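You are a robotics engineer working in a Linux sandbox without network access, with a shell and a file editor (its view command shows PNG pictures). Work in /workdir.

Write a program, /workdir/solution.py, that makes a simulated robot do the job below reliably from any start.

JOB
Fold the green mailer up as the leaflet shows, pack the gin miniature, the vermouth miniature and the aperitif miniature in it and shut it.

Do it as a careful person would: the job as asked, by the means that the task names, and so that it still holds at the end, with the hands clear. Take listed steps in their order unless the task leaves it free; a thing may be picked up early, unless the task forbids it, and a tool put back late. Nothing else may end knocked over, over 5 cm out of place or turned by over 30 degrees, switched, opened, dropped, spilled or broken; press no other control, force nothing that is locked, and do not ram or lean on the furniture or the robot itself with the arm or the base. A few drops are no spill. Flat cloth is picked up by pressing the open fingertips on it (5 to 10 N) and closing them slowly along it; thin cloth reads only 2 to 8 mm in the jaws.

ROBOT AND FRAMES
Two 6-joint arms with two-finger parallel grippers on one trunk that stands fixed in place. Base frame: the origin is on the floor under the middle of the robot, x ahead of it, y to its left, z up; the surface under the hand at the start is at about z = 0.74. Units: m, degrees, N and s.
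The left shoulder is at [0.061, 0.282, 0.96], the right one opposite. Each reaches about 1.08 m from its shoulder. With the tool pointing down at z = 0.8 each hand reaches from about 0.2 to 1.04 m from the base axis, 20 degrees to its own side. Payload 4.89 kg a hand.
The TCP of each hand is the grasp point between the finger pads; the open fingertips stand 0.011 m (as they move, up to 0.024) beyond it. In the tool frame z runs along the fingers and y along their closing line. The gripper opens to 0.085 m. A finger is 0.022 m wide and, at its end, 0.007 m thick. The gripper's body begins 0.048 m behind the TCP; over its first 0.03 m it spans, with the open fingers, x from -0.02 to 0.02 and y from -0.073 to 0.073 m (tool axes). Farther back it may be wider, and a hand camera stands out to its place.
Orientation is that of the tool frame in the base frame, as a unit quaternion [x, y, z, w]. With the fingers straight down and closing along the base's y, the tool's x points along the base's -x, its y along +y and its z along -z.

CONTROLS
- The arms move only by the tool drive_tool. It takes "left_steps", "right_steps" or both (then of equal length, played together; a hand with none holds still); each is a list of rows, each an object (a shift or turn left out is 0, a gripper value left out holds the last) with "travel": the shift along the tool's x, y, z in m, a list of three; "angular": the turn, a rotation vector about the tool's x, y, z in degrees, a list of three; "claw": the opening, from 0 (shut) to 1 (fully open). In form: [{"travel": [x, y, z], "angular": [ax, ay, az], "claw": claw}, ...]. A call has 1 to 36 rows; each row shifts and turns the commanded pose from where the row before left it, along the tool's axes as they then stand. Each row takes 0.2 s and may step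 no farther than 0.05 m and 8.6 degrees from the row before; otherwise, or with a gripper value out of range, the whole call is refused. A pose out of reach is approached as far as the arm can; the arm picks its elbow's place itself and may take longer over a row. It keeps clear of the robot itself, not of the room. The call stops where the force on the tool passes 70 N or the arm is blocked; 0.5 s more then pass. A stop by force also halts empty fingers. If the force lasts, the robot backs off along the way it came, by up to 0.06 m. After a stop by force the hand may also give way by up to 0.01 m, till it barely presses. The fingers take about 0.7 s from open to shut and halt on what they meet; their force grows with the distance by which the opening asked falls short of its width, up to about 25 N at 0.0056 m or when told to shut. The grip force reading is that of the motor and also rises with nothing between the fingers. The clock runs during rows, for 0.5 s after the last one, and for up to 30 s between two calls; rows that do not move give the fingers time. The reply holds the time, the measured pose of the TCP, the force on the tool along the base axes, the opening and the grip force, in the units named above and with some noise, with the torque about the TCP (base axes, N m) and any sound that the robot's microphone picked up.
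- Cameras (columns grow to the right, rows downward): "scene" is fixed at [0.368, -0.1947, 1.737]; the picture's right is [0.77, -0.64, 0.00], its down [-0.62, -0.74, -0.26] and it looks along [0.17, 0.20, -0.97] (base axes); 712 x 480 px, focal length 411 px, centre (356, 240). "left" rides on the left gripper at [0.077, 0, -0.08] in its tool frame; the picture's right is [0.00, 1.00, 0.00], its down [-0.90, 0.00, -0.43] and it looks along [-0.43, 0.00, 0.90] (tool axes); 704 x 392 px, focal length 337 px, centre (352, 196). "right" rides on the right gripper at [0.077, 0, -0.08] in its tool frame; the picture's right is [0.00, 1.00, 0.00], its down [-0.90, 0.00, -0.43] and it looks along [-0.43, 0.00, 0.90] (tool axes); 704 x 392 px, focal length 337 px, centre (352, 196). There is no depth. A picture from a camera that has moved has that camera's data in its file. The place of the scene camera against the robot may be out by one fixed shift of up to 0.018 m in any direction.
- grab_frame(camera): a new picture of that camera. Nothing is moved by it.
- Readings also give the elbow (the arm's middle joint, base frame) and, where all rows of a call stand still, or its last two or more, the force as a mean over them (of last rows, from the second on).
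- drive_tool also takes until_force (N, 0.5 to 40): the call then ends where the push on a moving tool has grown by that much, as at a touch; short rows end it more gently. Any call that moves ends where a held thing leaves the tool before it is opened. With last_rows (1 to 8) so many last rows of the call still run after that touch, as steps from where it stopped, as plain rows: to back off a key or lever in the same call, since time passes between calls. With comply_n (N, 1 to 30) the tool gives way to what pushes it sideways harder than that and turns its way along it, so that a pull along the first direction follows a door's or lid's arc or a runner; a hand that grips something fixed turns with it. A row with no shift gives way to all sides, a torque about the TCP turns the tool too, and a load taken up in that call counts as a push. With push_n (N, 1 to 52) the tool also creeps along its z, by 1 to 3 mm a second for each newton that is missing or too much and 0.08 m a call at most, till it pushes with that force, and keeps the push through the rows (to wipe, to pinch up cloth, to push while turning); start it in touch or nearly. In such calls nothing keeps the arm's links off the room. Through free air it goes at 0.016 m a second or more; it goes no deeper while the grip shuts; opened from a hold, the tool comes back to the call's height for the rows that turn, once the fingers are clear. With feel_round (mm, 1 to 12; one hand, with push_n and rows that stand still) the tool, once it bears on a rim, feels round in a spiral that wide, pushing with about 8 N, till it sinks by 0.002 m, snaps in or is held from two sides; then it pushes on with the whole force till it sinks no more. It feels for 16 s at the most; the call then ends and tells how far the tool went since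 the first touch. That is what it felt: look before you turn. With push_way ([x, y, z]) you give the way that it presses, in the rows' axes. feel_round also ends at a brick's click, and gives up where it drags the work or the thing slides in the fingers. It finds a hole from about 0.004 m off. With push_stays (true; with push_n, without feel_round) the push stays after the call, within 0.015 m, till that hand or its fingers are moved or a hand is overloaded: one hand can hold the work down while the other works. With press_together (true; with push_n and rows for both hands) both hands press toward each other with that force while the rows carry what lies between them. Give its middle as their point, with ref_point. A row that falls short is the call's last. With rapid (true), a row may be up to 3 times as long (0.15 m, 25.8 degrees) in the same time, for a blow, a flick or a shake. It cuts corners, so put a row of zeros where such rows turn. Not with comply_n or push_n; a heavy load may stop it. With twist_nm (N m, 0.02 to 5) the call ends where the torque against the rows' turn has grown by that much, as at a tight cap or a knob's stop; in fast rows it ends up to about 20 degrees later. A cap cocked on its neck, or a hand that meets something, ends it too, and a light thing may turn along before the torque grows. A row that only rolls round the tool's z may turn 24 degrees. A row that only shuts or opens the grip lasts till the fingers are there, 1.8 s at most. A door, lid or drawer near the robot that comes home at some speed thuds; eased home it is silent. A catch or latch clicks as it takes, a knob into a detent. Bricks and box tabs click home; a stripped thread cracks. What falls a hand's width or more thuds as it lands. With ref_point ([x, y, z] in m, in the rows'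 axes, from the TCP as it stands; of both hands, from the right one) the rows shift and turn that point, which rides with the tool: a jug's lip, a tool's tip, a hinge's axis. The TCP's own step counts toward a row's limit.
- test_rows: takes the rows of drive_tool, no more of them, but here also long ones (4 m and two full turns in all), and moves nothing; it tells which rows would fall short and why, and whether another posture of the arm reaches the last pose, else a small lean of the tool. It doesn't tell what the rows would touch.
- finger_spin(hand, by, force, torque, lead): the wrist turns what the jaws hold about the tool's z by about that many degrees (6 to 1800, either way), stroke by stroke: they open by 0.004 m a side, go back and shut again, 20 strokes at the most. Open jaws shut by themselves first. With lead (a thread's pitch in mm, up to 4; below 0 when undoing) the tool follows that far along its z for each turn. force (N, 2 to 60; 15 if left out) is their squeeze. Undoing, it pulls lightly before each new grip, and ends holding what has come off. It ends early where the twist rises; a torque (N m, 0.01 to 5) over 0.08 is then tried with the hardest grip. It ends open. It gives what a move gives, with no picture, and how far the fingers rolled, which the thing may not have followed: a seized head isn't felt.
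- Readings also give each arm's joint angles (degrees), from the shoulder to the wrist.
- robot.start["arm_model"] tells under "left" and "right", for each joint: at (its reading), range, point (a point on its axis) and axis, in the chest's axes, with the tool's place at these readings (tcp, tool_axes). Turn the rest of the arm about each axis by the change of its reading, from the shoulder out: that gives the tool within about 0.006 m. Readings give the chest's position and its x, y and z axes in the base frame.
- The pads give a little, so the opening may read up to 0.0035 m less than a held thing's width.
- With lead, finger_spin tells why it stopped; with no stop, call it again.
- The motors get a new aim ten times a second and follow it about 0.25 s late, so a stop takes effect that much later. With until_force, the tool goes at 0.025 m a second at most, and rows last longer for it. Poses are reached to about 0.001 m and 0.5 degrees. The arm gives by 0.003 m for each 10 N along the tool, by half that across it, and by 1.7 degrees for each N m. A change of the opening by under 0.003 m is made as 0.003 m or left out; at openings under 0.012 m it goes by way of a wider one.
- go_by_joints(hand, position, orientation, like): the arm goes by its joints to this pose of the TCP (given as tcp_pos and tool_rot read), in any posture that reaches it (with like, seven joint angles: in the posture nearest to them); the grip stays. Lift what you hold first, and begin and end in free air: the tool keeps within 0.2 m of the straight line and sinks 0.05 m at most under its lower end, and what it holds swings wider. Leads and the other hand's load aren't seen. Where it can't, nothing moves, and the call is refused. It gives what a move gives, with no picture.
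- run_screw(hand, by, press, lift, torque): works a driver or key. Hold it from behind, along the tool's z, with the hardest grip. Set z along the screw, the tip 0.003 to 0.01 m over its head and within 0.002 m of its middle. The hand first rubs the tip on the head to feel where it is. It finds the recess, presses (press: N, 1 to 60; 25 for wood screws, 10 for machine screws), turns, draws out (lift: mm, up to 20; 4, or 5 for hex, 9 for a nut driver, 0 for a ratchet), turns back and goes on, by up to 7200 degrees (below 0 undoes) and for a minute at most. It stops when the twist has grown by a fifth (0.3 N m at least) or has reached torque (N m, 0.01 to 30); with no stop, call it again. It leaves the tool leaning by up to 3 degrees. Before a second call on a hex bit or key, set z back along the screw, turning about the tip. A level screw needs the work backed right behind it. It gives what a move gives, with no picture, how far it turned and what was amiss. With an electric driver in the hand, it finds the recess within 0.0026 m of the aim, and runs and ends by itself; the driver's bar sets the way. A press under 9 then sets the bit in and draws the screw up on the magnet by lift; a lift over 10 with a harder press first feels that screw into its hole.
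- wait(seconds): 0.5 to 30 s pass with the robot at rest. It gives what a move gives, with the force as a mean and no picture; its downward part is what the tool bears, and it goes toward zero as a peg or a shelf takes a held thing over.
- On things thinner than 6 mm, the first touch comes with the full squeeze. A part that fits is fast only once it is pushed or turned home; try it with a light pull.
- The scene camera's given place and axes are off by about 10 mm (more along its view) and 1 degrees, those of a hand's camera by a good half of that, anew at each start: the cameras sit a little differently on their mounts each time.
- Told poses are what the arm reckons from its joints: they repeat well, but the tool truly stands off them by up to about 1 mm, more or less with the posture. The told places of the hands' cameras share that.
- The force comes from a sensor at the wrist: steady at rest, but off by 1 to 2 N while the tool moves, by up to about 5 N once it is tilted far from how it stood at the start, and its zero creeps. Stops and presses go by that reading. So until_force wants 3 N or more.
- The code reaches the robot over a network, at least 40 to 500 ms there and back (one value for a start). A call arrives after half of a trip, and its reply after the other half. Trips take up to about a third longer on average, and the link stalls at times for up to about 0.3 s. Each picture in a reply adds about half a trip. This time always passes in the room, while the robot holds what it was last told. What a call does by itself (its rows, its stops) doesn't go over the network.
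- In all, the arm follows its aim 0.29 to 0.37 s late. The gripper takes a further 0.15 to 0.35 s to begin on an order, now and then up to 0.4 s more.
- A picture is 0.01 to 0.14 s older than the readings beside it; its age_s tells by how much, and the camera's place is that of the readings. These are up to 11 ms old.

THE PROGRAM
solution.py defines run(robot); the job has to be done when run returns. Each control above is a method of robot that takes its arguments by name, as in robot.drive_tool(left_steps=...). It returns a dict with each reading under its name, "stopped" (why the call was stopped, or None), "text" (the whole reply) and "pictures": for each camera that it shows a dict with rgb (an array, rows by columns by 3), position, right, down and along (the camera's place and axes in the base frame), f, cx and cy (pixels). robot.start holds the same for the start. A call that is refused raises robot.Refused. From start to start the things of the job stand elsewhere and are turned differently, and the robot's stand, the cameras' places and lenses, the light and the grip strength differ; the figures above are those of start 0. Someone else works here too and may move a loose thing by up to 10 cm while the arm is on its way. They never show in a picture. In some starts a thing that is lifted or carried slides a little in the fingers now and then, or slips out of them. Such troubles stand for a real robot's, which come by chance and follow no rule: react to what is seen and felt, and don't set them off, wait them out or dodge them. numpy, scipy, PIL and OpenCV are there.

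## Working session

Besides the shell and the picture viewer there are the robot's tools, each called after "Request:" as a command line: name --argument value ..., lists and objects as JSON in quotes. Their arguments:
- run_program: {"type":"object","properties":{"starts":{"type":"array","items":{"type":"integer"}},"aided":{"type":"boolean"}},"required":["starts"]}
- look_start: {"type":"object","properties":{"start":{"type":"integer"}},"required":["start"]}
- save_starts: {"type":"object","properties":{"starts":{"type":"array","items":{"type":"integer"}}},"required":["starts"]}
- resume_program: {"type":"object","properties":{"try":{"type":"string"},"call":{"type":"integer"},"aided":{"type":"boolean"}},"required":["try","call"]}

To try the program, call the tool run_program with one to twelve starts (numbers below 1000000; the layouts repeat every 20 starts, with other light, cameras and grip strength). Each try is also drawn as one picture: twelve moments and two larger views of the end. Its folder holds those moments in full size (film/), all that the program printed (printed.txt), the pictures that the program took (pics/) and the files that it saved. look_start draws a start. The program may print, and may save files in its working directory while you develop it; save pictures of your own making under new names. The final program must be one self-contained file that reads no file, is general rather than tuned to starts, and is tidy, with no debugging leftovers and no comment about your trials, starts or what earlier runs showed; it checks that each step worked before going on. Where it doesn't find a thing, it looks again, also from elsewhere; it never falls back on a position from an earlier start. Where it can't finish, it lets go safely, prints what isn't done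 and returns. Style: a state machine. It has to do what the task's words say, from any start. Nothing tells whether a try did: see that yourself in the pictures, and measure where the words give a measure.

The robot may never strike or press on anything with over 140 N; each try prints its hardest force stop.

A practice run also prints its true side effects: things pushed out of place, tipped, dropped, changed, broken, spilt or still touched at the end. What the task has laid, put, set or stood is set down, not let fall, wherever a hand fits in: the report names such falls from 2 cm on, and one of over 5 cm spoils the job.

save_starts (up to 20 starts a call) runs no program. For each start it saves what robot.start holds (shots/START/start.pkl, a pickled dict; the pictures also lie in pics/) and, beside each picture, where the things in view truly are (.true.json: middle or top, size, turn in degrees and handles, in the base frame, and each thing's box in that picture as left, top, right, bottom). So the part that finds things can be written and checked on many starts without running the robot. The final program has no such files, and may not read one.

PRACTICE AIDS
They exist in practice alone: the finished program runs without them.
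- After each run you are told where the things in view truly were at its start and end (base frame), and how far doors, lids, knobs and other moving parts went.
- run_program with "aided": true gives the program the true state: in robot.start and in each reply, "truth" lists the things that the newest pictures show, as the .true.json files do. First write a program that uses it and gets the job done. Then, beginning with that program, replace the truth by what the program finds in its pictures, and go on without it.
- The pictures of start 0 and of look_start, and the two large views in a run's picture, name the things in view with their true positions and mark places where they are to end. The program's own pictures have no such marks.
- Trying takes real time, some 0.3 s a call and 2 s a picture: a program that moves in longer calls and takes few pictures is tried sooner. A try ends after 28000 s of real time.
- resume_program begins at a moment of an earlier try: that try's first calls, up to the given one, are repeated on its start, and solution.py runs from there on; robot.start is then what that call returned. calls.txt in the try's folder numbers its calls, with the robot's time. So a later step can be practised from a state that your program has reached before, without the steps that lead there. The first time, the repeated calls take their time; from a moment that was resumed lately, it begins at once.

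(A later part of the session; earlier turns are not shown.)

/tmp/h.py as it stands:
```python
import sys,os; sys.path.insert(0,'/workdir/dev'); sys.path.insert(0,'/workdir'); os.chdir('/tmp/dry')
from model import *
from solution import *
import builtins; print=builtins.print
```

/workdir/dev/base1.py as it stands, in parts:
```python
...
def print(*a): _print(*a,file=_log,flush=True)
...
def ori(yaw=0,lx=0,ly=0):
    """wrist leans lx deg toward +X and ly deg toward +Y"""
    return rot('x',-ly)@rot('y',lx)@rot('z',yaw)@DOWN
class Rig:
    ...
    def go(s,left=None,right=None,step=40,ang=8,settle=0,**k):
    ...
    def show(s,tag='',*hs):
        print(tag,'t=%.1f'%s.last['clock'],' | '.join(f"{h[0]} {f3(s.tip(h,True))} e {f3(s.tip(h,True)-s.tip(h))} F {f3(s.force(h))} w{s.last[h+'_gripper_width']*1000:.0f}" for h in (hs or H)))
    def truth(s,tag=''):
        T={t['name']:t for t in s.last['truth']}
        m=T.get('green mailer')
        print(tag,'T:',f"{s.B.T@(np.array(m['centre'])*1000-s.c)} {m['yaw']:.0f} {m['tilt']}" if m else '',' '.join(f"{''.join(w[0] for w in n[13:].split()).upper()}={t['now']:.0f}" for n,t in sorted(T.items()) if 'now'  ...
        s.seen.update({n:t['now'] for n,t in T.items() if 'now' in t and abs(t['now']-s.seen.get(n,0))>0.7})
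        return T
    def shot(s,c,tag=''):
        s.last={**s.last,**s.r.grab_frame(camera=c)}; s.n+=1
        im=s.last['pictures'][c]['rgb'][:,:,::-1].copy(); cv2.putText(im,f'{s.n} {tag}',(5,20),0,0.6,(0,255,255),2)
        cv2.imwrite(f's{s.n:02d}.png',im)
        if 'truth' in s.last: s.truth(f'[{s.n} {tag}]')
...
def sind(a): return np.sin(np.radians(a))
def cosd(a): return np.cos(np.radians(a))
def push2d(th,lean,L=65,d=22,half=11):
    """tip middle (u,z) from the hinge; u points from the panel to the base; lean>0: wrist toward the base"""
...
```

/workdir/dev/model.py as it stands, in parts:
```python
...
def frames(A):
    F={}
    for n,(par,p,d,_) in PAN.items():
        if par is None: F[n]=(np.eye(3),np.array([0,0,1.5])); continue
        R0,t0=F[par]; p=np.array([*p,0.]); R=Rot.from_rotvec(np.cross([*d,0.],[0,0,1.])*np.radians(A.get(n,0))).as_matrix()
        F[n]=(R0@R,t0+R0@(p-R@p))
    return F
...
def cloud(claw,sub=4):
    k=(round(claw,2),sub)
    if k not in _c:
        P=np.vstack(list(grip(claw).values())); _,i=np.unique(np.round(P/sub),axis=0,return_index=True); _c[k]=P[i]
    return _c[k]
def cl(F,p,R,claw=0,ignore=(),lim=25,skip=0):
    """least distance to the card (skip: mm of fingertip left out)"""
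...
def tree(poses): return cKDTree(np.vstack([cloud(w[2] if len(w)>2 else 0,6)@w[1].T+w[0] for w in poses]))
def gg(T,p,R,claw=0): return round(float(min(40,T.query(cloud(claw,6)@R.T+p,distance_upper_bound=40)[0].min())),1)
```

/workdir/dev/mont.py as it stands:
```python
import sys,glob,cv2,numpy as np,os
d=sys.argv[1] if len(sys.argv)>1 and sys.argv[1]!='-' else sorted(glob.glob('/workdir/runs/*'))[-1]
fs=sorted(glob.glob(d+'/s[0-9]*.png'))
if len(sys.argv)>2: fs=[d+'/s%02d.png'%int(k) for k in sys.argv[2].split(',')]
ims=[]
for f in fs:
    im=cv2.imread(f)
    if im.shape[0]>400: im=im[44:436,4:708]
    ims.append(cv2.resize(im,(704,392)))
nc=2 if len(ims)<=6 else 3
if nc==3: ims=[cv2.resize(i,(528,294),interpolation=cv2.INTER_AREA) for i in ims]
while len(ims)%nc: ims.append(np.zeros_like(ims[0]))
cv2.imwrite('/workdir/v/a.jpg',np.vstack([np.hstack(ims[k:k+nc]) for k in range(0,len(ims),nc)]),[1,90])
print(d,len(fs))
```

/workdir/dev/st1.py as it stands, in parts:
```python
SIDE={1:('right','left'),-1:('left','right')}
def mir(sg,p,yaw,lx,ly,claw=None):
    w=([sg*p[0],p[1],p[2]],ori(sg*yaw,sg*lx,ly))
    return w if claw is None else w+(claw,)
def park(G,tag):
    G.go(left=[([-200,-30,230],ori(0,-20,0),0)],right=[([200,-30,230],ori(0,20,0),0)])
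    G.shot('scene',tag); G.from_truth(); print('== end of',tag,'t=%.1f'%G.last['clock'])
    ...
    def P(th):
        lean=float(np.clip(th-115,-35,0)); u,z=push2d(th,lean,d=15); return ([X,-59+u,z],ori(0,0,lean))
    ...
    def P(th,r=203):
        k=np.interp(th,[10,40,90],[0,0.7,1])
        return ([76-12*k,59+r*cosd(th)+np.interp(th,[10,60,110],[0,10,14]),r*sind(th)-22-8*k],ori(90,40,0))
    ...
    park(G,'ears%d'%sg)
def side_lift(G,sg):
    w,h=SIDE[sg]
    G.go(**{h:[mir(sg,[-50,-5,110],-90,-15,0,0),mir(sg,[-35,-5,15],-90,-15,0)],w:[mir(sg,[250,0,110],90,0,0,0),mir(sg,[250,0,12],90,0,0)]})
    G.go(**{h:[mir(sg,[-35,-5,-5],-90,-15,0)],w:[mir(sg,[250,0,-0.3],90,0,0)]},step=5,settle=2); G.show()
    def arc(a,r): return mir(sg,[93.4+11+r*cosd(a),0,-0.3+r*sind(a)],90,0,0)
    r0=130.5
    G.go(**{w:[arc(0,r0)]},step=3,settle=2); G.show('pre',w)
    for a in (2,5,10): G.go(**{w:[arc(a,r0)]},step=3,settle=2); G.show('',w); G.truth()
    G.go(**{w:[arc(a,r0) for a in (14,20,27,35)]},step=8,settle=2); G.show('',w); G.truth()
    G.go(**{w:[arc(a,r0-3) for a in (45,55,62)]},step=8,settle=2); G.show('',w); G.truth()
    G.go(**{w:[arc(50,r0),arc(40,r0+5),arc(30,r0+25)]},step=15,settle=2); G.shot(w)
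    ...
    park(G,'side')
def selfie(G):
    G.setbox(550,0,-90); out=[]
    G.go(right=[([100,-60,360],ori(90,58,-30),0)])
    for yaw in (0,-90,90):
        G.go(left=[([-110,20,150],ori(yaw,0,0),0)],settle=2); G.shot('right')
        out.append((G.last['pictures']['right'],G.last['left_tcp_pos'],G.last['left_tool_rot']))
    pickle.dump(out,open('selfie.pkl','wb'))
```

Request:
run_program --starts '[9]' --aided true

```text
start 9: the program ran to its end; ended at 193 s after 64 calls; force stops 0; side effects: none; picture: runs/024_start9/film.png
truly, at the start (base frame, m): green mailer middle [0.551, 0.015, 0.741], turned -80.0 degrees; gin miniature middle [0.777, 0.257, 0.75], turned 93.0 degrees; green mailer inside top [0.555, 0.016, 0.743], turned -80.0 degrees; vermouth miniature middle [0.693, 0.346, 0.75], turned -60.0 degrees; aperitif miniature middle [0.698, -0.203, 0.75], turned -96.0 degrees; green mailer right inner wall middle [0.584, -0.179, 0.741], turned to 0.0 degrees (shut 90.0, open 0.0); green mailer right wall top middle [0.578, -0.144, 0.741], turned to 0.0 degrees (shut 90.0, open 0.0); green mailer right back ear middle [0.659, -0.084, 0.741], turned to 0.0 degrees (shut 90.0, open 0.0); green mailer right outer wall middle [0.572, -0.109, 0.741], turned to -0.0 degrees (shut 90.0, open 0.0); green mailer right lid wing middle [0.748, -0.059, 0.741], turned to 0.0 degrees (shut 90.0, open 0.0); green mailer left inner wall middle [0.517, 0.21, 0.741], turned to 0.0 degrees (shut 90.0, open 0.0); green mailer right front ear middle [0.482, -0.115, 0.741], turned to -0.0 degrees (shut 90.0, open 0.0); green mailer left wall top middle [0.523, 0.175, 0.741], turned to 0.0 degrees (shut 90.0, open 0.0); green mailer left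 back ear middle [0.62, 0.145, 0.741], turned to 0.0 degrees (shut 90.0, open 0.0); green mailer left outer wall middle [0.529, 0.139, 0.741], turned to -0.0 degrees (shut 90.0, open 0.0); green mailer back wall middle [0.641, 0.031, 0.741], turned to -0.0 degrees (shut 90.0, open 0.0)
truly, at the end (base frame, m): green mailer middle [0.559, 0.018, 0.741], turned -77.0 degrees; gin miniature middle [0.777, 0.257, 0.75], turned 93.0 degrees; green mailer inside top [0.563, 0.019, 0.743], turned -77.0 degrees; vermouth miniature middle [0.693, 0.346, 0.75], turned -60.0 degrees; aperitif miniature middle [0.711, -0.203, 0.75], turned -100.0 degrees; green mailer left lid wing middle [0.625, 0.142, 0.86], turned to 0.0 degrees (shut 90.0, open 0.0); green mailer right lid wing middle [0.673, -0.065, 0.86], turned to 0.1 degrees (shut 90.0, open 0.0); green mailer right front ear middle [0.54, -0.082, 0.778], turned to 84.7 degrees (shut 90.0, open 0.0); green mailer left front ear middle [0.498, 0.099, 0.778], turned to 84.4 degrees (shut 90.0, open 0.0); green mailer left inner wall middle [0.515, 0.21, 0.742], turned to -0.0 degrees (shut 90.0, open 0.0); green mailer right inner wall middle [0.604, -0.174, 0.742], turned to 0.0 degrees (shut 90.0, open 0.0); green mailer right back ear middle [0.622, -0.063, 0.779], turned to 83.8 degrees (shut 90.0, open 0.0); green mailer left back ear middle [0.58, 0.117, 0.779], turned to 85.4 degrees (shut 90.0, open 0.0); green mailer right wall top middle [0.596, -0.14, 0.742], turned to 0.1 degrees (shut 90.0, open 0.0); green mailer left wall top middle [0.523, 0.175, 0.742], turned to 1.1 degrees (shut 90.0, open 0.0); green mailer tuck flap middle [0.671, 0.044, 0.943], turned to 1.0 degrees (shut 90.0, open 0.0)
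truly, parts that move: green mailer right inner wall turns from 90 (shut) to 0 (open) degrees: 0 at the start, 0 to 0.1 on the way, 0 at the end; green mailer right wall top turns from 90 (shut) to 0 (open) degrees: 0 at the start, 0 to 0.1 on the way, 0.1 at the end; green mailer right back ear turns from 90 (shut) to 0 (open) degrees: 0 at the start, -27.9 to 159 on the way, 83.8 at the end; green mailer right outer wall turns from 90 (shut) to 0 (open) degrees: -0 at the start, -0 to 1.4 on the way, 0.1 at the end; green mailer right lid wing turns from 90 (shut) to 0 (open) degrees: 0 at the start, 0 to 0.1 on the way, 0.1 at the end; green mailer left inner wall turns from 90 (shut) to 0 (open) degrees: 0 at the start, 0 to 0 on the way, -0 at the end; green mailer right front ear turns from 90 (shut) to 0 (open) degrees: -0 at the start, -29.2 to 161.8 on the way, 84.7 at the end; green mailer left wall top turns from 90 (shut) to 0 (open) degrees: 0 at the start, 0 to 1.5 on the way, 1.1 at the end
```

```bash
cd /workdir && dev/L; python3 dev/mont.py
```

```text
[1 ] T: [0.7 3.9 1. ] -79 0 BW=10 FW=27 LOW=1
front t=27.6 l -0.3,-1.7,7.2 e 0.4,2.3,7.2 F 0.6,6.4,16.0 w0 | r 22.8,-65.9,47.2 e 0.8,-3.5,-1.0 F -0.2,-9.9,-1.4 w0
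 T: [-0.6  2.2  1. ] -78 0 FW=93
   back T: [-0.6  2.2  1. ] -78 0 FW=47
 t=37.8 l -0.4,-1.6,7.2 e 0.4,2.3,7.2 F 0.2,2.7,17.0 w0 | r 76.0,258.1,13.5 e -0.0,-0.8,0.3 F 2.3,-0.7,0.7 w0
 T: [-0.6  2.2  1. ] -78 0 
 t=42.3 l -0.8,-1.8,7.1 e -0.0,2.2,7.1 F -1.1,1.1,16.7 w0 | r 64.1,64.5,172.6 e 0.1,-0.0,-0.3 F 1.7,1.6,0.9 w0
 T: [-0.6  2.2  1. ] -78 0 BW=87 L=12
 T: [-0.6  2.2  1. ] -78 0 BW=37 L=1
[2 front] T: [-0.8  1.2  1. ] -78 0 
== end of front t=50.2
 t=59.1 l -148.1,0.4,7.2 e -0.1,0.4,8.2 F -0.3,-3.7,22.5 w0 | r -19.9,275.4,131.1 e 0.1,0.4,1.1 F 1.1,-0.4,0.5 w0
 T: [0. 0. 2.] -78 0 LOW=-0 LWT=1
 t=63.8 l -148.9,0.2,7.3 e -0.9,0.2,8.3 F -2.8,-4.2,22.1 w0 | r -20.1,-54.3,180.2 e -0.1,0.2,-0.4 F 1.0,0.7,0.6 w0
 T: [-1.6 -2.7  2. ] -79 0 BW=118 L=8 TF=2
 t=67.5 l -148.8,0.3,7.3 e -0.8,0.3,8.3 F -2.7,-3.7,22.0 w0 | r -19.9,26.0,41.3 e 0.1,0.2,0.3 F 1.2,0.7,3.9 w0
 T: [-1.6 -2.7  1. ] -79 0 BW=134 L=2
back t=69.4 l -148.8,0.4,7.3 e -0.8,0.4,8.3 F -2.8,-3.4,21.7 w0 | r -19.9,22.8,37.1 e 0.1,2.7,3.8 F 0.7,1.7,9.7 w0
 T: [-1.6 -2.7  1. ] -79 0 BW=140 LBE=-6 RBE=-6
back t=71.3 l -148.8,0.4,7.3 e -0.8,0.4,8.3 F -2.5,-3.1,21.6 w0 | r -19.7,19.7,33.2 e 0.3,3.8,8.5 F 0.6,3.6,18.2 w0
 T: [-1.6 -2.7  1. ] -79 0 BW=145 LBE=-17 RBE=-17
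back t=73.0 l -148.8,0.5,7.3 e -0.8,0.5,8.3 F -2.2,-2.6,21.1 w0 | r -20.0,17.6,30.0 e 0.0,4.1,12.6 F 0.5,1.1,27.5 w0
 T: [-1.6 -2.7  1. ] -79 0 BW=149 LBE=-28 RBE=-28
[3 ] T: [-0.6 -2.9  2. ] -79 0 BW=83 LBE=-11 TF=1
front t=88.1 l -147.3,1.8,7.2 e 0.1,1.4,8.2 F 0.3,-1.0,21.6 w0 | r -24.8,-33.7,36.7 e 0.2,-1.0,0.9 F 2.7,-4.1,2.8 w0
 T: [0.6 2.9 1. ] -78 0 FW=136 LFE=-2 RFE=-1
front t=90.2 l -147.6,2.4,7.2 e -0.2,2.1,8.2 F -0.0,1.3,20.8 w0 | r -25.3,-25.9,31.1 e -0.3,-0.5,6.1 F 2.1,-7.1,14.1 w0
 T: [0.2 6.1 1. ] -77 0 BW=82 FW=144 LFE=-14 RFE=-14
front t=92.1 l -147.6,2.4,7.2 e -0.2,2.1,8.2 F -0.1,2.3,20.0 w0 | r -25.4,-22.6,26.2 e -0.4,-1.2,11.9 F 4.3,-12.8,28.6 w0
 T: [0.2 6.1 1. ] -77 0 FW=150 LFE=-29 RFE=-29
   back T: [0.2 6.1 2. ] -77 0 FW=84 LFE=-12 RFE=-12
[4 back2] T: [-0.8  6.3  2. ] -77 0 RBE=-11
== end of back2 t=100.0
ear t=115.5 r 103.2,15.2,15.2 e 0.5,0.2,0.2 F 1.9,-0.0,1.4 w0
 T: [0. 0. 1.] -77 0 BW=88 RBE=88
ear t=118.2 r 59.1,26.2,15.1 e 0.9,0.1,0.1 F 1.2,-0.8,1.8 w0
 T: [0. 0. 1.] -77 0 BW=79 RBE=145
ear t=119.8 r 51.1,36.7,14.9 e 0.8,0.3,-0.1 F 0.6,-0.5,2.1 w0
 T: [0. 0. 1.] -77 0 BW=75 RBE=159
 T: [0. 0. 1.] -77 0 BW=74 RBE=84
ear t=133.3 r 97.9,-15.8,12.2 e 0.1,-0.8,-0.8 F 2.4,-1.2,0.7 w0
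 T: [0. 0. 1.] -77 0 FW=85 RFE=90
ear t=136.0 r 58.9,-24.8,12.8 e -0.1,-0.2,-0.2 F 1.6,0.1,-0.1 w0
 T: [0. 0. 1.] -77 0 FW=81 RFE=146
ear t=137.5 r 51.4,-35.2,12.5 e 0.8,-0.1,-0.5 F 1.6,-0.1,-0.7 w0
 T: [0. 0. 1.] -77 0 FW=78 RFE=162
 T: [0. 0. 1.] -77 0 FW=76 RFE=85
[5 ears1] T: [0. 0. 1.] -77 0 
== end of ears1 t=145.3
ear t=160.9 l -102.7,14.6,16.1 e -0.1,-0.4,1.1 F -0.3,1.5,-0.5 w0
 T: [0. 0. 1.] -77 0 BW=89 LBE=88
ear t=164.4 l -58.4,26.8,14.8 e -0.2,0.7,-0.2 F 0.1,-0.6,0.4 w0
 T: [0. 0. 1.] -77 0 BW=79 LBE=145
ear t=166.0 l -50.2,37.4,15.2 e 0.0,1.0,0.2 F -0.4,-0.5,-0.7 w0
 T: [0. 0. 1.] -77 0 BW=75 LBE=159
 T: [0. 0. 1.] -77 0 BW=74 LBE=86
ear t=180.4 l -98.1,-14.7,13.8 e -0.3,0.3,0.8 F -0.6,0.4,0.3 w0
 T: [0.2 1.  1. ] -77 0 FW=85 LFE=89
ear t=183.1 l -59.3,-24.6,14.4 e -0.2,-0.0,1.4 F -0.0,1.2,0.1 w0
 T: [0.2 1.  1. ] -77 0 FW=80 LFE=146
ear t=184.6 l -50.5,-34.9,14.1 e 0.1,0.2,1.1 F 0.3,0.9,0.5 w0
 T: [0.2 1.  1. ] -77 0 FW=77 LFE=161
 T: [0.2 1.  1. ] -77 0 FW=76 LFE=84
[6 ears-1] T: [0. 0. 1.] -77 0 
== end of ears-1 t=192.4
/workdir/runs/024_start9 6
```

```bash
cd /workdir && grep -n grab runs/024_start9/calls.txt | cut -c1-120; cat > /tmp/s.py <<'E'
exec(open('/tmp/h.py').read())
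A=dict(FW=88,BW=88,RFE=92,RBE=92,LFE=92,LBE=92)
F=frames(A)
T=tree([mir(1,[-45,-8,3],-90,-15,0)])
res=[]
for yaw in (0,30,60,90,120):
  for lx in (0,20,35,50):
    for ly in (10,20,30,40):
      R=ori(yaw,lx,ly); P=cloud(0)@R.T; P=P[P[:,2]<15]; 
      p=np.array([65,62.3-P[:,1].min(),45.])
      res.append((min(cl(F,p,R,0,ignore=('BW',))[0],gg(T,p,R)),yaw,lx,ly,p.round(1),cl(F,p,R,0,ignore=('BW',))))
for r in sorted(res,key=lambda r:-r[0])[:30]: print(r)
E
python3 /tmp/s.py
```

```text
8:8 23.8 s grab_frame
17:17 50.3 s grab_frame
26:26 79.4 s grab_frame
34:34 100.2 s grab_frame
49:49 145.4 s grab_frame
64:64 192.5 s grab_frame
(15.7, 60, 50, 40, array([65. , 87.4, 45. ]), (15.7, 'L'))
(12.7, 60, 50, 30, array([65. , 93.4, 45. ]), (12.7, 'RLW'))
(4.8, 30, 50, 40, array([65. , 72.5, 45. ]), (4.8, 'L'))
(4.7, 60, 50, 20, array([ 65. , 100.5,  45. ]), (4.7, 'RLW'))
(3.6, 60, 50, 10, array([ 65. , 114.2,  45. ]), (3.6, 'RLW'))
(3.1, 0, 20, 20, array([65. , 73.3, 45. ]), (3.1, 'RLW'))
(2.9, 30, 35, 30, array([65. , 73.1, 45. ]), (2.9, 'L'))
(2.9, 30, 50, 30, array([65. , 73.2, 45. ]), (2.9, 'L'))
(2.8, 60, 20, 40, array([65. , 71.6, 45. ]), (2.8, 'L'))
(2.6, 60, 35, 40, array([65. , 72.6, 45. ]), (2.6, 'L'))
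(2.4, 30, 35, 40, array([65., 72., 45.]), (2.4, 'RLW'))
(2.0, 60, 0, 40, array([65. , 70.1, 45. ]), (2.0, 'L'))
(2.0, 90, 20, 40, array([65. , 69.4, 45. ]), (2.0, 'L'))
(1.5, 90, 50, 40, array([65. , 83.5, 45. ]), (1.5, 'RLW'))
(1.2, 0, 35, 20, array([65. , 73.7, 45. ]), (1.2, 'RLW'))
(1.1, 0, 50, 20, array([65. , 74.2, 45. ]), (1.1, 'RLW'))
(1.1, 120, 0, 40, array([65. , 70.1, 45. ]), (1.1, 'L'))
(0.9, 30, 20, 20, array([65., 74., 45.]), (0.9, 'L'))
(0.8, 90, 0, 40, array([65. , 66.6, 45. ]), (0.8, 'L'))
(0.6, 30, 35, 20, array([65., 74., 45.]), (0.6, 'RLW'))
(0.1, 90, 35, 40, array([65. , 71.8, 45. ]), (0.1, 'RLW'))
(-0.1, 30, 0, 40, array([65. , 71.7, 45. ]), (-0.1, 'RLW'))
(-0.2, 120, 20, 40, array([65. , 68.9, 45. ]), (-0.2, 'L'))
(-0.5, 0, 0, 30, array([65. , 71.8, 45. ]), (-0.5, 'L'))
(-0.6, 60, 20, 30, array([65. , 72.6, 45. ]), (-0.6, 'L'))
(-1.0, 0, 50, 30, array([65., 74., 45.]), (-1.0, 'RLW'))
(-1.2, 60, 35, 30, array([65. , 73.4, 45. ]), (-1.2, 'RLW'))
(-1.3, 0, 35, 40, array([65. , 72.7, 45. ]), (-1.3, 'RLW'))
(-1.3, 30, 0, 20, array([65., 74., 45.]), (-1.3, 'RLW'))
(-1.3, 60, 0, 30, array([65. , 71.6, 45. ]), (-1.3, 'L'))
```

```bash
cd /workdir && python3 - <<'E'
s=open('dev/st1.py').read()
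a=s.index('def side_lift'); b=s.index('def selfie')
new='''def hold(G,sg,X=-45):
    w,h=SIDE[sg]
    G.go(**{h:[mir(sg,[X-10,-8,110],-90,-10,0,0),mir(sg,[X,-8,15],-90,-10,0)]})
    G.go(**{h:[mir(sg,[X,-8,-5],-90,-10,0)]},step=6)
def square(G,sg):
    w,h=SIDE[sg]
    def P(th,L=239,d=25):
        u,z=push2d(th,0,L=L,d=d,half=8); return mir(sg,[50,59-u,z+3],90,25,0)
    G.go(**{w:[mir(sg,[200,120,280],90,25,0),mir(sg,[50,170,260],90,25,0),P(68)]})
    G.go(**{w:[P(a) for a in (80,88,93)]},step=15,settle=2); G.show('sq back',w); G.truth()
    G.go(**{w:[P(70),mir(sg,[200,120,260],90,25,0)]},step=30); G.truth()
    def P(th):
        u,z=push2d(th,-20,d=15); return mir(sg,[60,-59+u,z],0,10,-20)
    G.go(**{w:[mir(sg,[200,-100,150],0,10,-20),mir(sg,[60,-110,80],0,10,-20),P(60)]})
    G.go(**{w:[P(a) for a in (75,85,90)]},step=6,settle=2); G.show('sq front',w); G.truth()
    G.go(**{w:[P(60),mir(sg,[100,-110,100],0,10,-20),mir(sg,[220,-50,120],45,10,-10)]},step=30); G.truth()
def side_lift(G,sg):
    w,h=SIDE[sg]
    G.go(**{w:[mir(sg,[250,0,110],90,0,0,0),mir(sg,[250,0,12],90,0,0)]})
    G.go(**{w:[mir(sg,[250,0,-0.3],90,0,0)]},step=5,settle=2); G.show()
    def arc(a,r): return mir(sg,[93.4+11+r*cosd(a),0,-0.3+r*sind(a)],90,0,0)
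    r0=130.5
    G.go(**{w:[arc(0,r0)]},step=3,settle=2); G.show('pre',w)
    G.go(**{w:[arc(a,r0) for a in (2,5,10)]},step=3,settle=2); G.show('',w); G.truth()
    G.go(**{w:[arc(a,r0) for a in (14,20,27,35)]},step=8,settle=2); G.show('',w); G.truth()
    G.go(**{w:[arc(a,r0-3) for a in (45,55,62)]},step=8,settle=2); G.show('',w); G.truth()
    G.go(**{w:[arc(50,r0),arc(40,r0+5),arc(30,r0+25)]},step=15,settle=2); G.shot(w)
def side_roll(G,sg):
    w,h=SIDE[sg]; LY=-8
    def P(a):
        lean=np.interp(a,[30,90],[30,0]); E=np.array([93.4,1.5])+135*np.array([cosd(a),sind(a)])
        c=E-22*np.array([sind(lean),cosd(lean)])+20*np.array([cosd(lean),-sind(lean)])
        return mir(sg,[c[0],0,c[1]],0,lean,LY,0)
    G.go(**{w:[mir(sg,[270,0,70],0,30,0),mir(sg,[250,0,30],0,30,0)]+[P(a) for a in range(25,76,10)]},step=12,settle=2); G.show('up',w); G.truth()
    G.go(**{w:[P(a) for a in (85,95)]},step=12,settle=2); G.show('up',w); G.shot(h)
    T=np.array([90,66.5])
    def Q(al,op,r=50):
        c=T+r*np.array([cosd(al),sind(al)])+3*np.array([sind(al),-cosd(al)])
        return mir(sg,[c[0]+7+op/2,0,c[1]],0,0,LY,op/85.2)
    for ws in ([Q(105,0),Q(120,10)],[Q(135,30),Q(150,50)],[Q(165,56),Q(180,56)]):
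        G.go(**{w:ws},step=6,settle=2); G.show('',w); G.truth()
    G.shot(h)
    def S(al,r=48):
        c=T+r*np.array([cosd(al),sind(al)])+4.8*np.array([sind(al),-cosd(al)]); op=96-c[0]
        return mir(sg,[96-op/2,0,c[1]],0,0,LY,op/85.2)
    for als in ((190,200),(210,220),(230,240),(250,260)):
        G.go(**{w:[S(a) for a in als]},step=4,settle=3); G.show(str(als[-1]),w); G.truth()
    G.shot(h)
    G.go(**{w:[mir(sg,[90,0,20],0,0,LY,0)]},step=2,settle=5); G.show('pinch',w); G.truth()
    G.go(**{w:[mir(sg,[90,0,20],0,0,LY,0.4)]},step=2,settle=5); G.show('open',w); G.truth()
    G.go(**{w:[mir(sg,[90,-10,110],0,0,LY,0.4)],h:[mir(sg,[-55,-8,110],-90,-10,0,0)]})
    park(G,'side')
'''
open('dev/st1.py','w').write(s[:a]+new+s[b:])
E
dev/mk 'G.from_truth(); hold(G,1); square(G,1); side_lift(G,1); side_roll(G,1)'; python3 dev/dry.py 559 18 -77
```

```text
call 22 arms 64 links 5,5 row 5 [] (15, 'knob', 'link', 5)
call 24 arms 56 links 5,5 row 5 [] (8, 'knob', 'link', 2)
call 25 arms 56 links 5,5 row 0 [] (6, 'knob', 'link', 1)
call 26 arms 58 links 5,5 row 0 [] (9, 'knob', 'link', 0)
call 27 arms 63 links 5,5 row 0 [] (14, 'knob', 'link', 0)
calls 33 time 78
```

Request:
resume_program --try "024_start9" --call 64 --aided true

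```text
start 9: the program ran to its end; ended at 270 s after 33 calls; force stops 0; side effects: none; picture: runs/025_start9/film.png
truly, at the start (base frame, m): green mailer middle [0.551, 0.015, 0.741], turned -80.0 degrees; gin miniature middle [0.777, 0.257, 0.75], turned 93.0 degrees; green mailer inside top [0.555, 0.016, 0.743], turned -80.0 degrees; vermouth miniature middle [0.693, 0.346, 0.75], turned -60.0 degrees; aperitif miniature middle [0.698, -0.203, 0.75], turned -96.0 degrees; green mailer right inner wall middle [0.584, -0.179, 0.741], turned to 0.0 degrees (shut 90.0, open 0.0); green mailer right wall top middle [0.578, -0.144, 0.741], turned to 0.0 degrees (shut 90.0, open 0.0); green mailer right back ear middle [0.659, -0.084, 0.741], turned to 0.0 degrees (shut 90.0, open 0.0); green mailer right outer wall middle [0.572, -0.109, 0.741], turned to -0.0 degrees (shut 90.0, open 0.0); green mailer right lid wing middle [0.748, -0.059, 0.741], turned to 0.0 degrees (shut 90.0, open 0.0); green mailer left inner wall middle [0.517, 0.21, 0.741], turned to 0.0 degrees (shut 90.0, open 0.0); green mailer right front ear middle [0.482, -0.115, 0.741], turned to -0.0 degrees (shut 90.0, open 0.0); green mailer left wall top middle [0.523, 0.175, 0.741], turned to 0.0 degrees (shut 90.0, open 0.0); green mailer left back ear middle [0.62, 0.145, 0.741], turned to 0.0 degrees (shut 90.0, open 0.0); green mailer left outer wall middle [0.529, 0.139, 0.741], turned to -0.0 degrees (shut 90.0, open 0.0); green mailer back wall middle [0.641, 0.031, 0.741], turned to -0.0 degrees (shut 90.0, open 0.0)
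truly, at the end (base frame, m): green mailer middle [0.56, 0.018, 0.741], turned -77.0 degrees; gin miniature middle [0.777, 0.257, 0.75], turned 93.0 degrees; green mailer inside top [0.564, 0.019, 0.743], turned -77.0 degrees; vermouth miniature middle [0.693, 0.346, 0.75], turned -60.0 degrees; aperitif miniature middle [0.711, -0.203, 0.75], turned -100.0 degrees; green mailer right lid wing middle [0.655, -0.069, 0.864], turned to 0.1 degrees (shut 90.0, open 0.0); green mailer left lid wing middle [0.607, 0.138, 0.864], turned to 0.0 degrees (shut 90.0, open 0.0); green mailer right inner wall middle [0.605, -0.173, 0.757], turned to -1.5 degrees (shut 90.0, open 0.0); green mailer tuck flap middle [0.638, 0.036, 0.949], turned to 0.9 degrees (shut 90.0, open 0.0); green mailer right front ear middle [0.546, -0.08, 0.775], turned to 84.7 degrees (shut 90.0, open 0.0); green mailer left front ear middle [0.504, 0.1, 0.775], turned to 84.3 degrees (shut 90.0, open 0.0); green mailer right wall top middle [0.597, -0.139, 0.75], turned to 5.6 degrees (shut 90.0, open 0.0); green mailer left inner wall middle [0.516, 0.21, 0.742], turned to -0.0 degrees (shut 90.0, open 0.0); green mailer right back ear middle [0.617, -0.064, 0.776], turned to 83.9 degrees (shut 90.0, open 0.0); green mailer left back ear middle [0.575, 0.116, 0.776], turned to 85.4 degrees (shut 90.0, open 0.0); green mailer left wall top middle [0.524, 0.176, 0.742], turned to 1.0 degrees (shut 90.0, open 0.0)
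truly, parts that move: green mailer right inner wall turns from 90 (shut) to 0 (open) degrees: 0 at the start, -1.5 to 13.7 on the way, -1.5 at the end; green mailer right wall top turns from 90 (shut) to 0 (open) degrees: 0 at the start, 0 to 15.9 on the way, 5.6 at the end; green mailer right back ear turns from 90 (shut) to 0 (open) degrees: 0 at the start, -27.9 to 159 on the way, 83.9 at the end; green mailer right outer wall turns from 90 (shut) to 0 (open) degrees: -0 at the start, -0 to 20.6 on the way, 7.2 at the end; green mailer right lid wing turns from 90 (shut) to 0 (open) degrees: 0 at the start, 0 to 0.1 on the way, 0.1 at the end; green mailer left inner wall turns from 90 (shut) to 0 (open) degrees: 0 at the start, 0 to 0 on the way, -0 at the end; green mailer right front ear turns from 90 (shut) to 0 (open) degrees: -0 at the start, -29.2 to 161.8 on the way, 84.7 at the end; green mailer left wall top turns from 90 (shut) to 0 (open) degrees: 0 at the start, 0 to 1.5 on the way, 1 at the end
```

```bash
cd /workdir && dev/L; python3 dev/mont.py
```

```text
sq back t=205.1 r 49.0,56.8,218.7 e -1.0,-0.5,0.5 F 1.1,0.4,0.2 w0
 T: [0.2 1.  1. ] -77 0 BW=92 FW=76 LBE=85 LFE=84 LWT=1 L=3 RFE=85 TF=1
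 T: [0.2 1.  1. ] -77 0 BW=84 L=1 RBE=84
sq front t=214.4 r 59.9,-71.1,48.1 e -0.1,-0.3,0.4 F -0.0,-1.3,0.6 w0
 T: [0.2 1.  1. ] -77 0 FW=90
 T: [0.2 1.  1. ] -77 0 FW=84
 t=221.4 l -45.0,-7.5,3.5 e 0.0,0.5,8.5 F -2.1,-3.2,21.6 w0 | r 250.1,0.5,0.3 e 0.1,0.5,0.6 F 0.3,-0.5,0.8 w0
pre t=223.7 r 239.4,0.8,0.2 e 4.5,0.8,0.5 F 11.9,-0.7,0.7 w0
 t=226.6 r 235.7,1.3,23.1 e 2.8,1.3,0.7 F 8.2,-0.7,0.4 w0
 T: [0.2 1.  1. ] -77 0 RIW=9 RWT=9
 t=229.5 r 211.8,0.8,75.4 e 0.5,0.8,0.8 F 3.2,-0.0,0.4 w0
 T: [0.2 1.  1. ] -77 0 RIW=14 ROW=21 RWT=16
 t=232.3 r 164.5,0.5,112.7 e 0.2,0.5,0.4 F 0.7,0.0,-0.2 w0
 T: [0.2 1.  1. ] -77 0 RIW=-2 RWT=6
[1 ] T: [0.2 1.  1. ] -77 0 
up t=242.9 r 145.6,0.2,107.6 e 0.3,0.2,0.1 F 0.7,0.2,0.4 w0
 T: [0.2 1.  1. ] -77 0 
up t=244.8 r 101.9,-0.1,114.2 e 0.3,-0.1,0.2 F 0.3,-0.1,0.4 w0
[2 ] T: [0.2 1.  1. ] -77 0 ROW=7
 t=247.2 r 79.5,-0.2,111.5 e -0.1,-0.2,0.2 F 0.6,0.3,0.5 w10
 T: [0.2 1.  1. ] -77 0 
 t=249.3 r 80.2,0.0,94.6 e -0.0,0.0,0.5 F 0.5,-0.0,0.4 w50
 T: [0.2 1.  1. ] -77 0 
 t=251.6 r 75.2,0.4,70.0 e 0.2,0.4,0.5 F 0.4,0.1,0.2 w56
 T: [0.2 1.  1. ] -77 0 
[3 ] T: [0.2 1.  1. ] -77 0 
200 t=254.3 r 69.8,0.5,54.4 e 0.2,0.5,-0.2 F 0.2,-0.0,0.6 w53
 T: [0.2 1.  1. ] -77 0 
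220 t=256.4 r 73.8,-0.2,38.7 e 0.7,-0.2,-0.7 F 0.2,-0.0,0.1 w46
 T: [0.2 1.  1. ] -77 0 RBE=85
240 t=258.6 r 79.5,0.2,27.2 e 0.5,0.2,-0.2 F 0.5,0.1,0.4 w34
 T: [0.2 1.  1. ] -77 0 
260 t=260.7 r 87.2,0.3,20.0 e 0.7,0.3,-0.1 F 0.0,0.2,0.2 w19
 T: [0.2 1.  1. ] -77 0 
[4 ] T: [0.2 1.  1. ] -77 0 
pinch t=263.0 r 90.1,-0.1,20.4 e 0.1,-0.1,0.4 F -0.3,-1.5,1.2 w3
 T: [0.2 1.  1. ] -77 0 BW=83 FW=84 RBE=90 RFE=90
open t=265.3 r 90.1,0.1,20.0 e 0.1,0.1,-0.0 F -0.3,-0.1,-0.1 w34
 T: [0.4 1.9 1. ] -77 0 RBE=84 RFE=85
[5 side] T: [0.2 1.  1. ] -77 0 
== end of side t=269.7
/workdir/runs/025_start9 5
```

```bash
cd /workdir && grep -n grab runs/025_start9/calls.txt | cut -c1-120; tail -35 runs/025_start9/calls.txt | head -20 | cut -c1-100
```

```text
8:8 23.8 s grab_frame
17:17 50.3 s grab_frame
26:26 79.4 s grab_frame
34:34 100.2 s grab_frame
49:49 145.4 s grab_frame
64:64 192.5 s grab_frame
80:80 234.9 s grab_frame
83:83 245.0 s grab_frame
87:87 251.7 s grab_frame
92:92 260.8 s grab_frame
97:97 269.8 s grab_frame
63 192.4 s drive_tool
64 192.5 s grab_frame
65 196.3 s drive_tool
66 197.8 s drive_tool
67 202.2 s drive_tool
68 205.1 s drive_tool
69 208.0 s drive_tool
70 212.1 s drive_tool
71 214.4 s drive_tool
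72 217.2 s drive_tool
73 219.7 s drive_tool
74 221.4 s drive_tool
75 223.7 s drive_tool
76 226.6 s drive_tool
77 229.5 s drive_tool
78 232.3 s drive_tool
79 234.8 s drive_tool
80 234.9 s grab_frame
81 242.9 s drive_tool
82 244.8 s drive_tool
```

View /workdir/v/a.jpg

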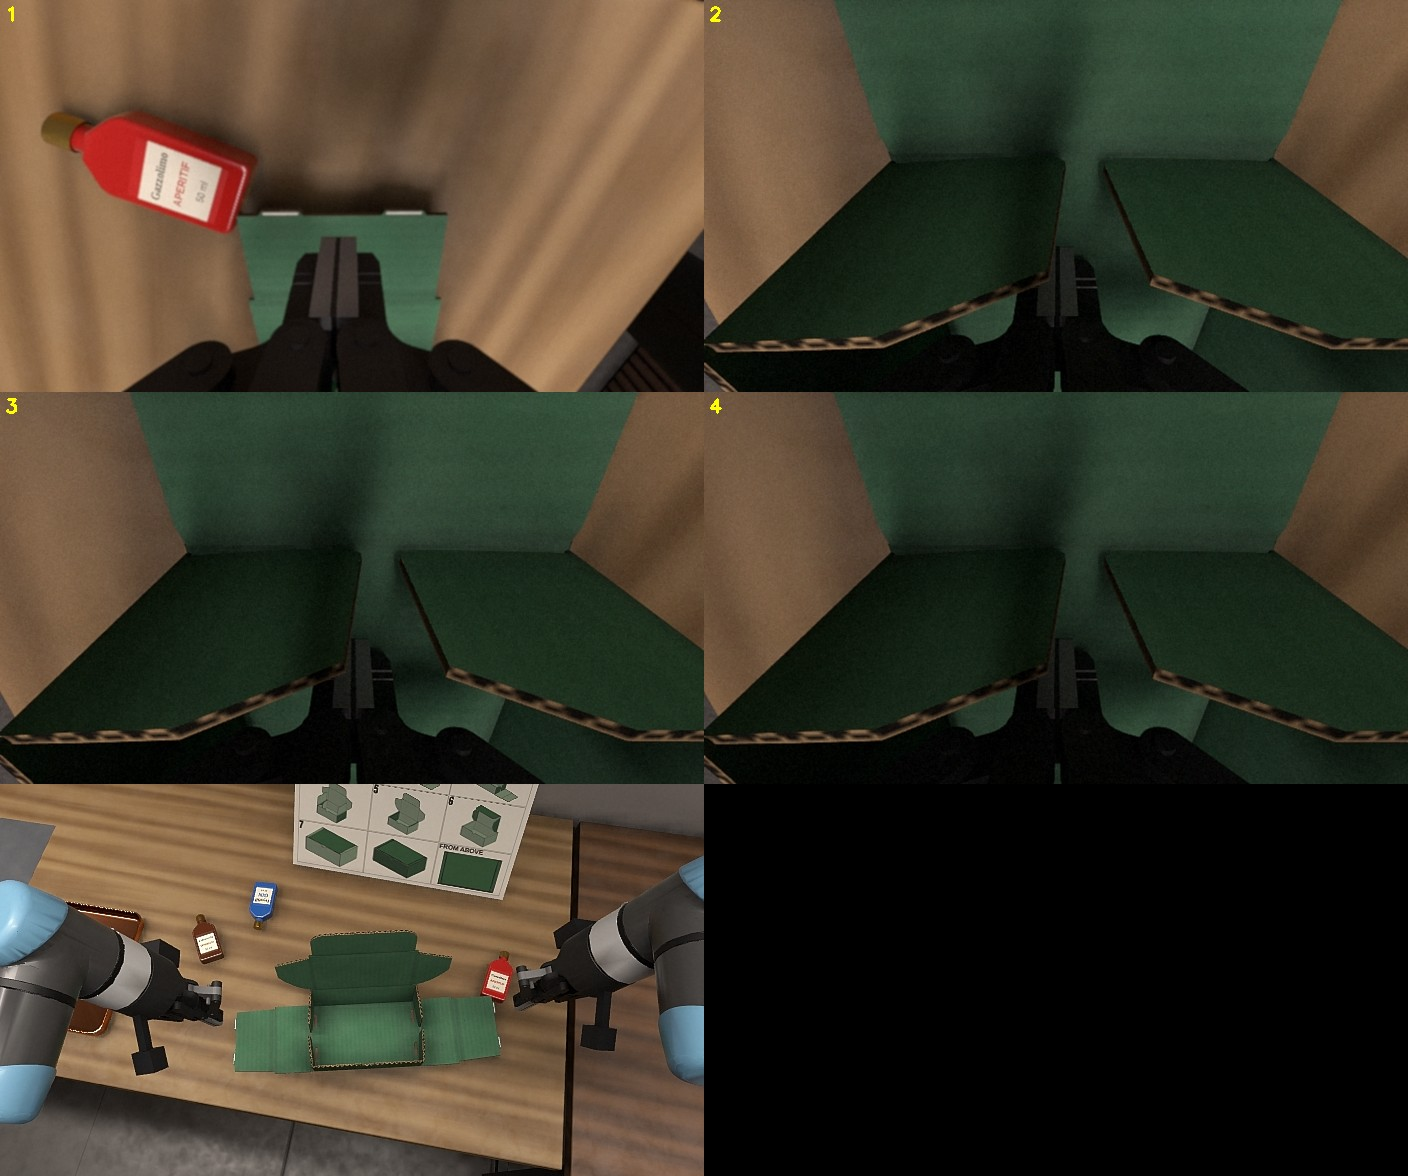

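```bash
cd /workdir && python3 - <<'E'
s=open('dev/st1.py').read()
s=s.replace("mir(sg,[270,0,70],0,30,0),mir(sg,[250,0,30],0,30,0)]+[P(a) for a in range(25,76,10)]","mir(sg,[270,-15,70],0,30,0),mir(sg,[255,-15,8],0,35,0),mir(sg,[225,-15,8],0,35,0)]+[P(a) for a in range(15,76,10)]")
s=s.replace("c=E-22*np.array([sind(lean),cosd(lean)])+20*np.array([cosd(lean),-sind(lean)])","c=E-22*np.array([sind(lean),cosd(lean)])+12*np.array([cosd(lean),-sind(lean)])")
open('dev/st1.py','w').write(s)
E
dev/mk 'G.setbox(559.2,18,-77); G.p["left"]=G.p["left"]+[0,0,-8.5]; side_roll(G,1)'
```

```text
(no output)
```

Request:
resume_program --try "025_start9" --call 80 --aided true

```text
start 9: the program ran to its end; ended at 272 s after 18 calls; force stops 0; side effects: kit box right side is still touched; kit box right inner is still touched; picture: runs/026_start9/film.png
truly, at the start (base frame, m): green mailer middle [0.551, 0.015, 0.741], turned -80.0 degrees; gin miniature middle [0.777, 0.257, 0.75], turned 93.0 degrees; green mailer inside top [0.555, 0.016, 0.743], turned -80.0 degrees; vermouth miniature middle [0.693, 0.346, 0.75], turned -60.0 degrees; aperitif miniature middle [0.698, -0.203, 0.75], turned -96.0 degrees; green mailer right inner wall middle [0.584, -0.179, 0.741], turned to 0.0 degrees (shut 90.0, open 0.0); green mailer right wall top middle [0.578, -0.144, 0.741], turned to 0.0 degrees (shut 90.0, open 0.0); green mailer right back ear middle [0.659, -0.084, 0.741], turned to 0.0 degrees (shut 90.0, open 0.0); green mailer right outer wall middle [0.572, -0.109, 0.741], turned to -0.0 degrees (shut 90.0, open 0.0); green mailer right lid wing middle [0.748, -0.059, 0.741], turned to 0.0 degrees (shut 90.0, open 0.0); green mailer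 left inner wall middle [0.517, 0.21, 0.741], turned to 0.0 degrees (shut 90.0, open 0.0); green mailer right front ear middle [0.482, -0.115, 0.741], turned to -0.0 degrees (shut 90.0, open 0.0); green mailer left wall top middle [0.523, 0.175, 0.741], turned to 0.0 degrees (shut 90.0, open 0.0); green mailer left back ear middle [0.62, 0.145, 0.741], turned to 0.0 degrees (shut 90.0, open 0.0); green mailer left outer wall middle [0.529, 0.139, 0.741], turned to -0.0 degrees (shut 90.0, open 0.0); green mailer back wall middle [0.641, 0.031, 0.741], turned to -0.0 degrees (shut 90.0, open 0.0)
truly, at the end (base frame, m): green mailer middle [0.508, -0.106, 0.962], turned -73.0 degrees; gin miniature middle [0.777, 0.257, 0.75], turned 93.0 degrees; vermouth miniature middle [0.693, 0.346, 0.75], turned -60.0 degrees; aperitif miniature middle [0.711, -0.203, 0.75], turned -100.0 degrees; green mailer right front ear middle [0.55, -0.197, 0.985], turned to 89.4 degrees (shut 90.0, open 0.0); green mailer right wall top middle [0.592, -0.18, 0.968], turned to 75.0 degrees (shut 90.0, open 0.0); green mailer right inner wall middle [0.563, -0.177, 0.956], turned to 96.5 degrees (shut 90.0, open 0.0); green mailer right outer wall middle [0.564, -0.187, 0.952], turned to 89.2 degrees (shut 90.0, open 0.0); green mailer front wall middle [0.512, -0.124, 1.03], turned to 83.1 degrees (shut 90.0, open 0.0); green mailer right lid wing middle [0.675, -0.159, 0.926], turned to 0.1 degrees (shut 90.0, open 0.0); green mailer back wall middle [0.561, -0.078, 0.923], turned to 83.1 degrees (shut 90.0, open 0.0); green mailer left inner wall middle [0.452, 0.076, 1.014], turned to 0.8 degrees (shut 90.0, open 0.0); green mailer lid middle [0.643, -0.061, 0.953], turned to -1.2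 degrees (shut 90.0, open 0.0); green mailer left wall top middle [0.462, 0.043, 1.005], turned to 1.0 degrees (shut 90.0, open 0.0); green mailer left front ear middle [0.497, -0.029, 1.033], turned to 83.9 degrees (shut 90.0, open 0.0); green mailer left back ear middle [0.525, -0.003, 0.971], turned to 84.8 degrees (shut 90.0, open 0.0)
truly, parts that move: green mailer right inner wall turns from 90 (shut) to 0 (open) degrees: 0 at the start, -1.5 to 96.5 on the way, 96.5 at the end; green mailer right wall top turns from 90 (shut) to 0 (open) degrees: 0 at the start, 0 to 92.6 on the way, 75 at the end; green mailer right back ear turns from 90 (shut) to 0 (open) degrees: 0 at the start, 0 to 90.6 on the way, 89.4 at the end; green mailer right outer wall turns from 90 (shut) to 0 (open) degrees: -0 at the start, -0 to 90.4 on the way, 89.2 at the end; green mailer right lid wing turns from 90 (shut) to 0 (open) degrees: 0 at the start, 0 to 0.1 on the way, 0.1 at the end; green mailer left inner wall turns from 90 (shut) to 0 (open) degrees: 0 at the start, 0 to 0.8 on the way, 0.8 at the end; green mailer right front ear turns from 90 (shut) to 0 (open) degrees: -0 at the start, -0 to 90.6 on the way, 89.4 at the end; green mailer left wall top turns from 90 (shut) to 0 (open) degrees: 0 at the start, 0 to 1.1 on the way, 1 at the end
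```

```bash
cd /workdir && dev/L; python3 dev/mont.py
```

```text
up t=244.4 r 137.4,-0.2,109.4 e 0.0,-0.2,0.9 F 1.4,-0.0,0.7 w0
 T: [0.2 0.8 1. ] -77 0 BW=84 FW=84 LBE=85 LFE=84 LWT=1 RFE=85 RIW=7 ROW=63 RWT=18
up t=246.3 r 93.3,-0.2,114.6 e -0.3,-0.2,0.6 F 1.4,-0.2,0.7 w0
[1 ] T: [0.2 0.8 1. ] -77 0 BW=83 RBE=89 RFE=89 RIW=6 ROW=86 RWT=16
 t=248.5 r 79.8,0.1,112.3 e 0.2,0.1,1.0 F 1.7,-0.1,0.5 w10
 T: [0.2 0.8 1. ] -77 0 RBE=90 RFE=90 RIW=10 ROW=90 RWT=22
 t=250.6 r 79.8,-0.4,95.8 e -0.4,-0.4,1.7 F 0.4,0.4,2.5 w50
 T: [0.2 0.8 1. ] -77 0 FW=84 RIW=12 RWT=47
 t=252.9 r 74.8,-0.4,71.0 e -0.2,-0.4,1.5 F 1.4,0.1,2.5 w56
 T: [0.2 0.8 1. ] -77 0 RIW=14 RWT=76
[2 ] T: [0.2 0.8 1. ] -77 0 
200 t=255.6 r 69.2,-0.3,55.4 e -0.4,-0.3,0.8 F 0.3,0.4,2.3 w53
 T: [0.2 0.8 1. ] -77 0 BW=84 RIW=20 RWT=87
220 t=257.7 r 72.6,-0.4,40.2 e -0.5,-0.4,0.8 F -0.5,0.4,2.5 w46
 T: [0.2 0.8 1. ] -77 0 FW=84 RIW=37 RWT=91
240 t=259.8 r 78.4,-0.9,28.1 e -0.5,-0.9,0.7 F -0.8,0.5,2.1 w35
 T: [0.2 0.8 1. ] -77 0 BW=85 RIW=55 RWT=92
260 t=261.9 r 84.6,-0.2,24.6 e -1.9,-0.2,4.5 F -4.0,-1.1,9.2 w22
 T: [0.2 0.8 1. ] -77 0 RIW=71 ROW=89
[3 ] T: [0.2 0.8 1. ] -77 0 
pinch t=264.2 r 86.4,-0.0,25.2 e -3.6,-0.0,5.2 F -7.6,-0.7,10.7 w19
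 T: [0.2 0.8 1. ] -77 0 RIW=86 RWT=82
open t=267.4 r 89.0,-0.3,20.9 e -1.0,-0.3,0.9 F -1.3,0.3,0.4 w35
 T: [0.4 1.8 1. ] -77 0 RBE=89 RFE=89 RIW=89 RWT=74
[4 side] T: [109.3 -77.8 222. ] -73 63 BW=83 FW=83 LIW=1 L=-1 RIW=96
== end of side t=271.8
/workdir/runs/026_start9 4
```

```bash
cd /workdir && cat >> dev/st1.py <<'E'
def latch(G,sg):
    w,h=SIDE[sg]; LY=-8
    def S(x,z,op): return mir(sg,[x+op/2,0,z],0,0,LY,op/85.2)
    for ws in ([S(62,20,36),S(66,13,32)],[S(70,11,28)],[S(75,12,28)],[S(80,13,28)],[S(84,14,28)],[S(88,15,28)],[S(92,15,28)]):
        G.go(**{w:ws},step=3,settle=2); G.show(''); G.truth()
    G.go(**{w:[S(70,15,36)]},step=5,settle=2); G.show('back'); G.truth()
    G.shot(h)
E
dev/mk 'G.setbox(559.2,18,-77); G.p["left"]=G.p["left"]+[0,0,-8.5]; latch(G,1)'
```

```text
(no output)
```

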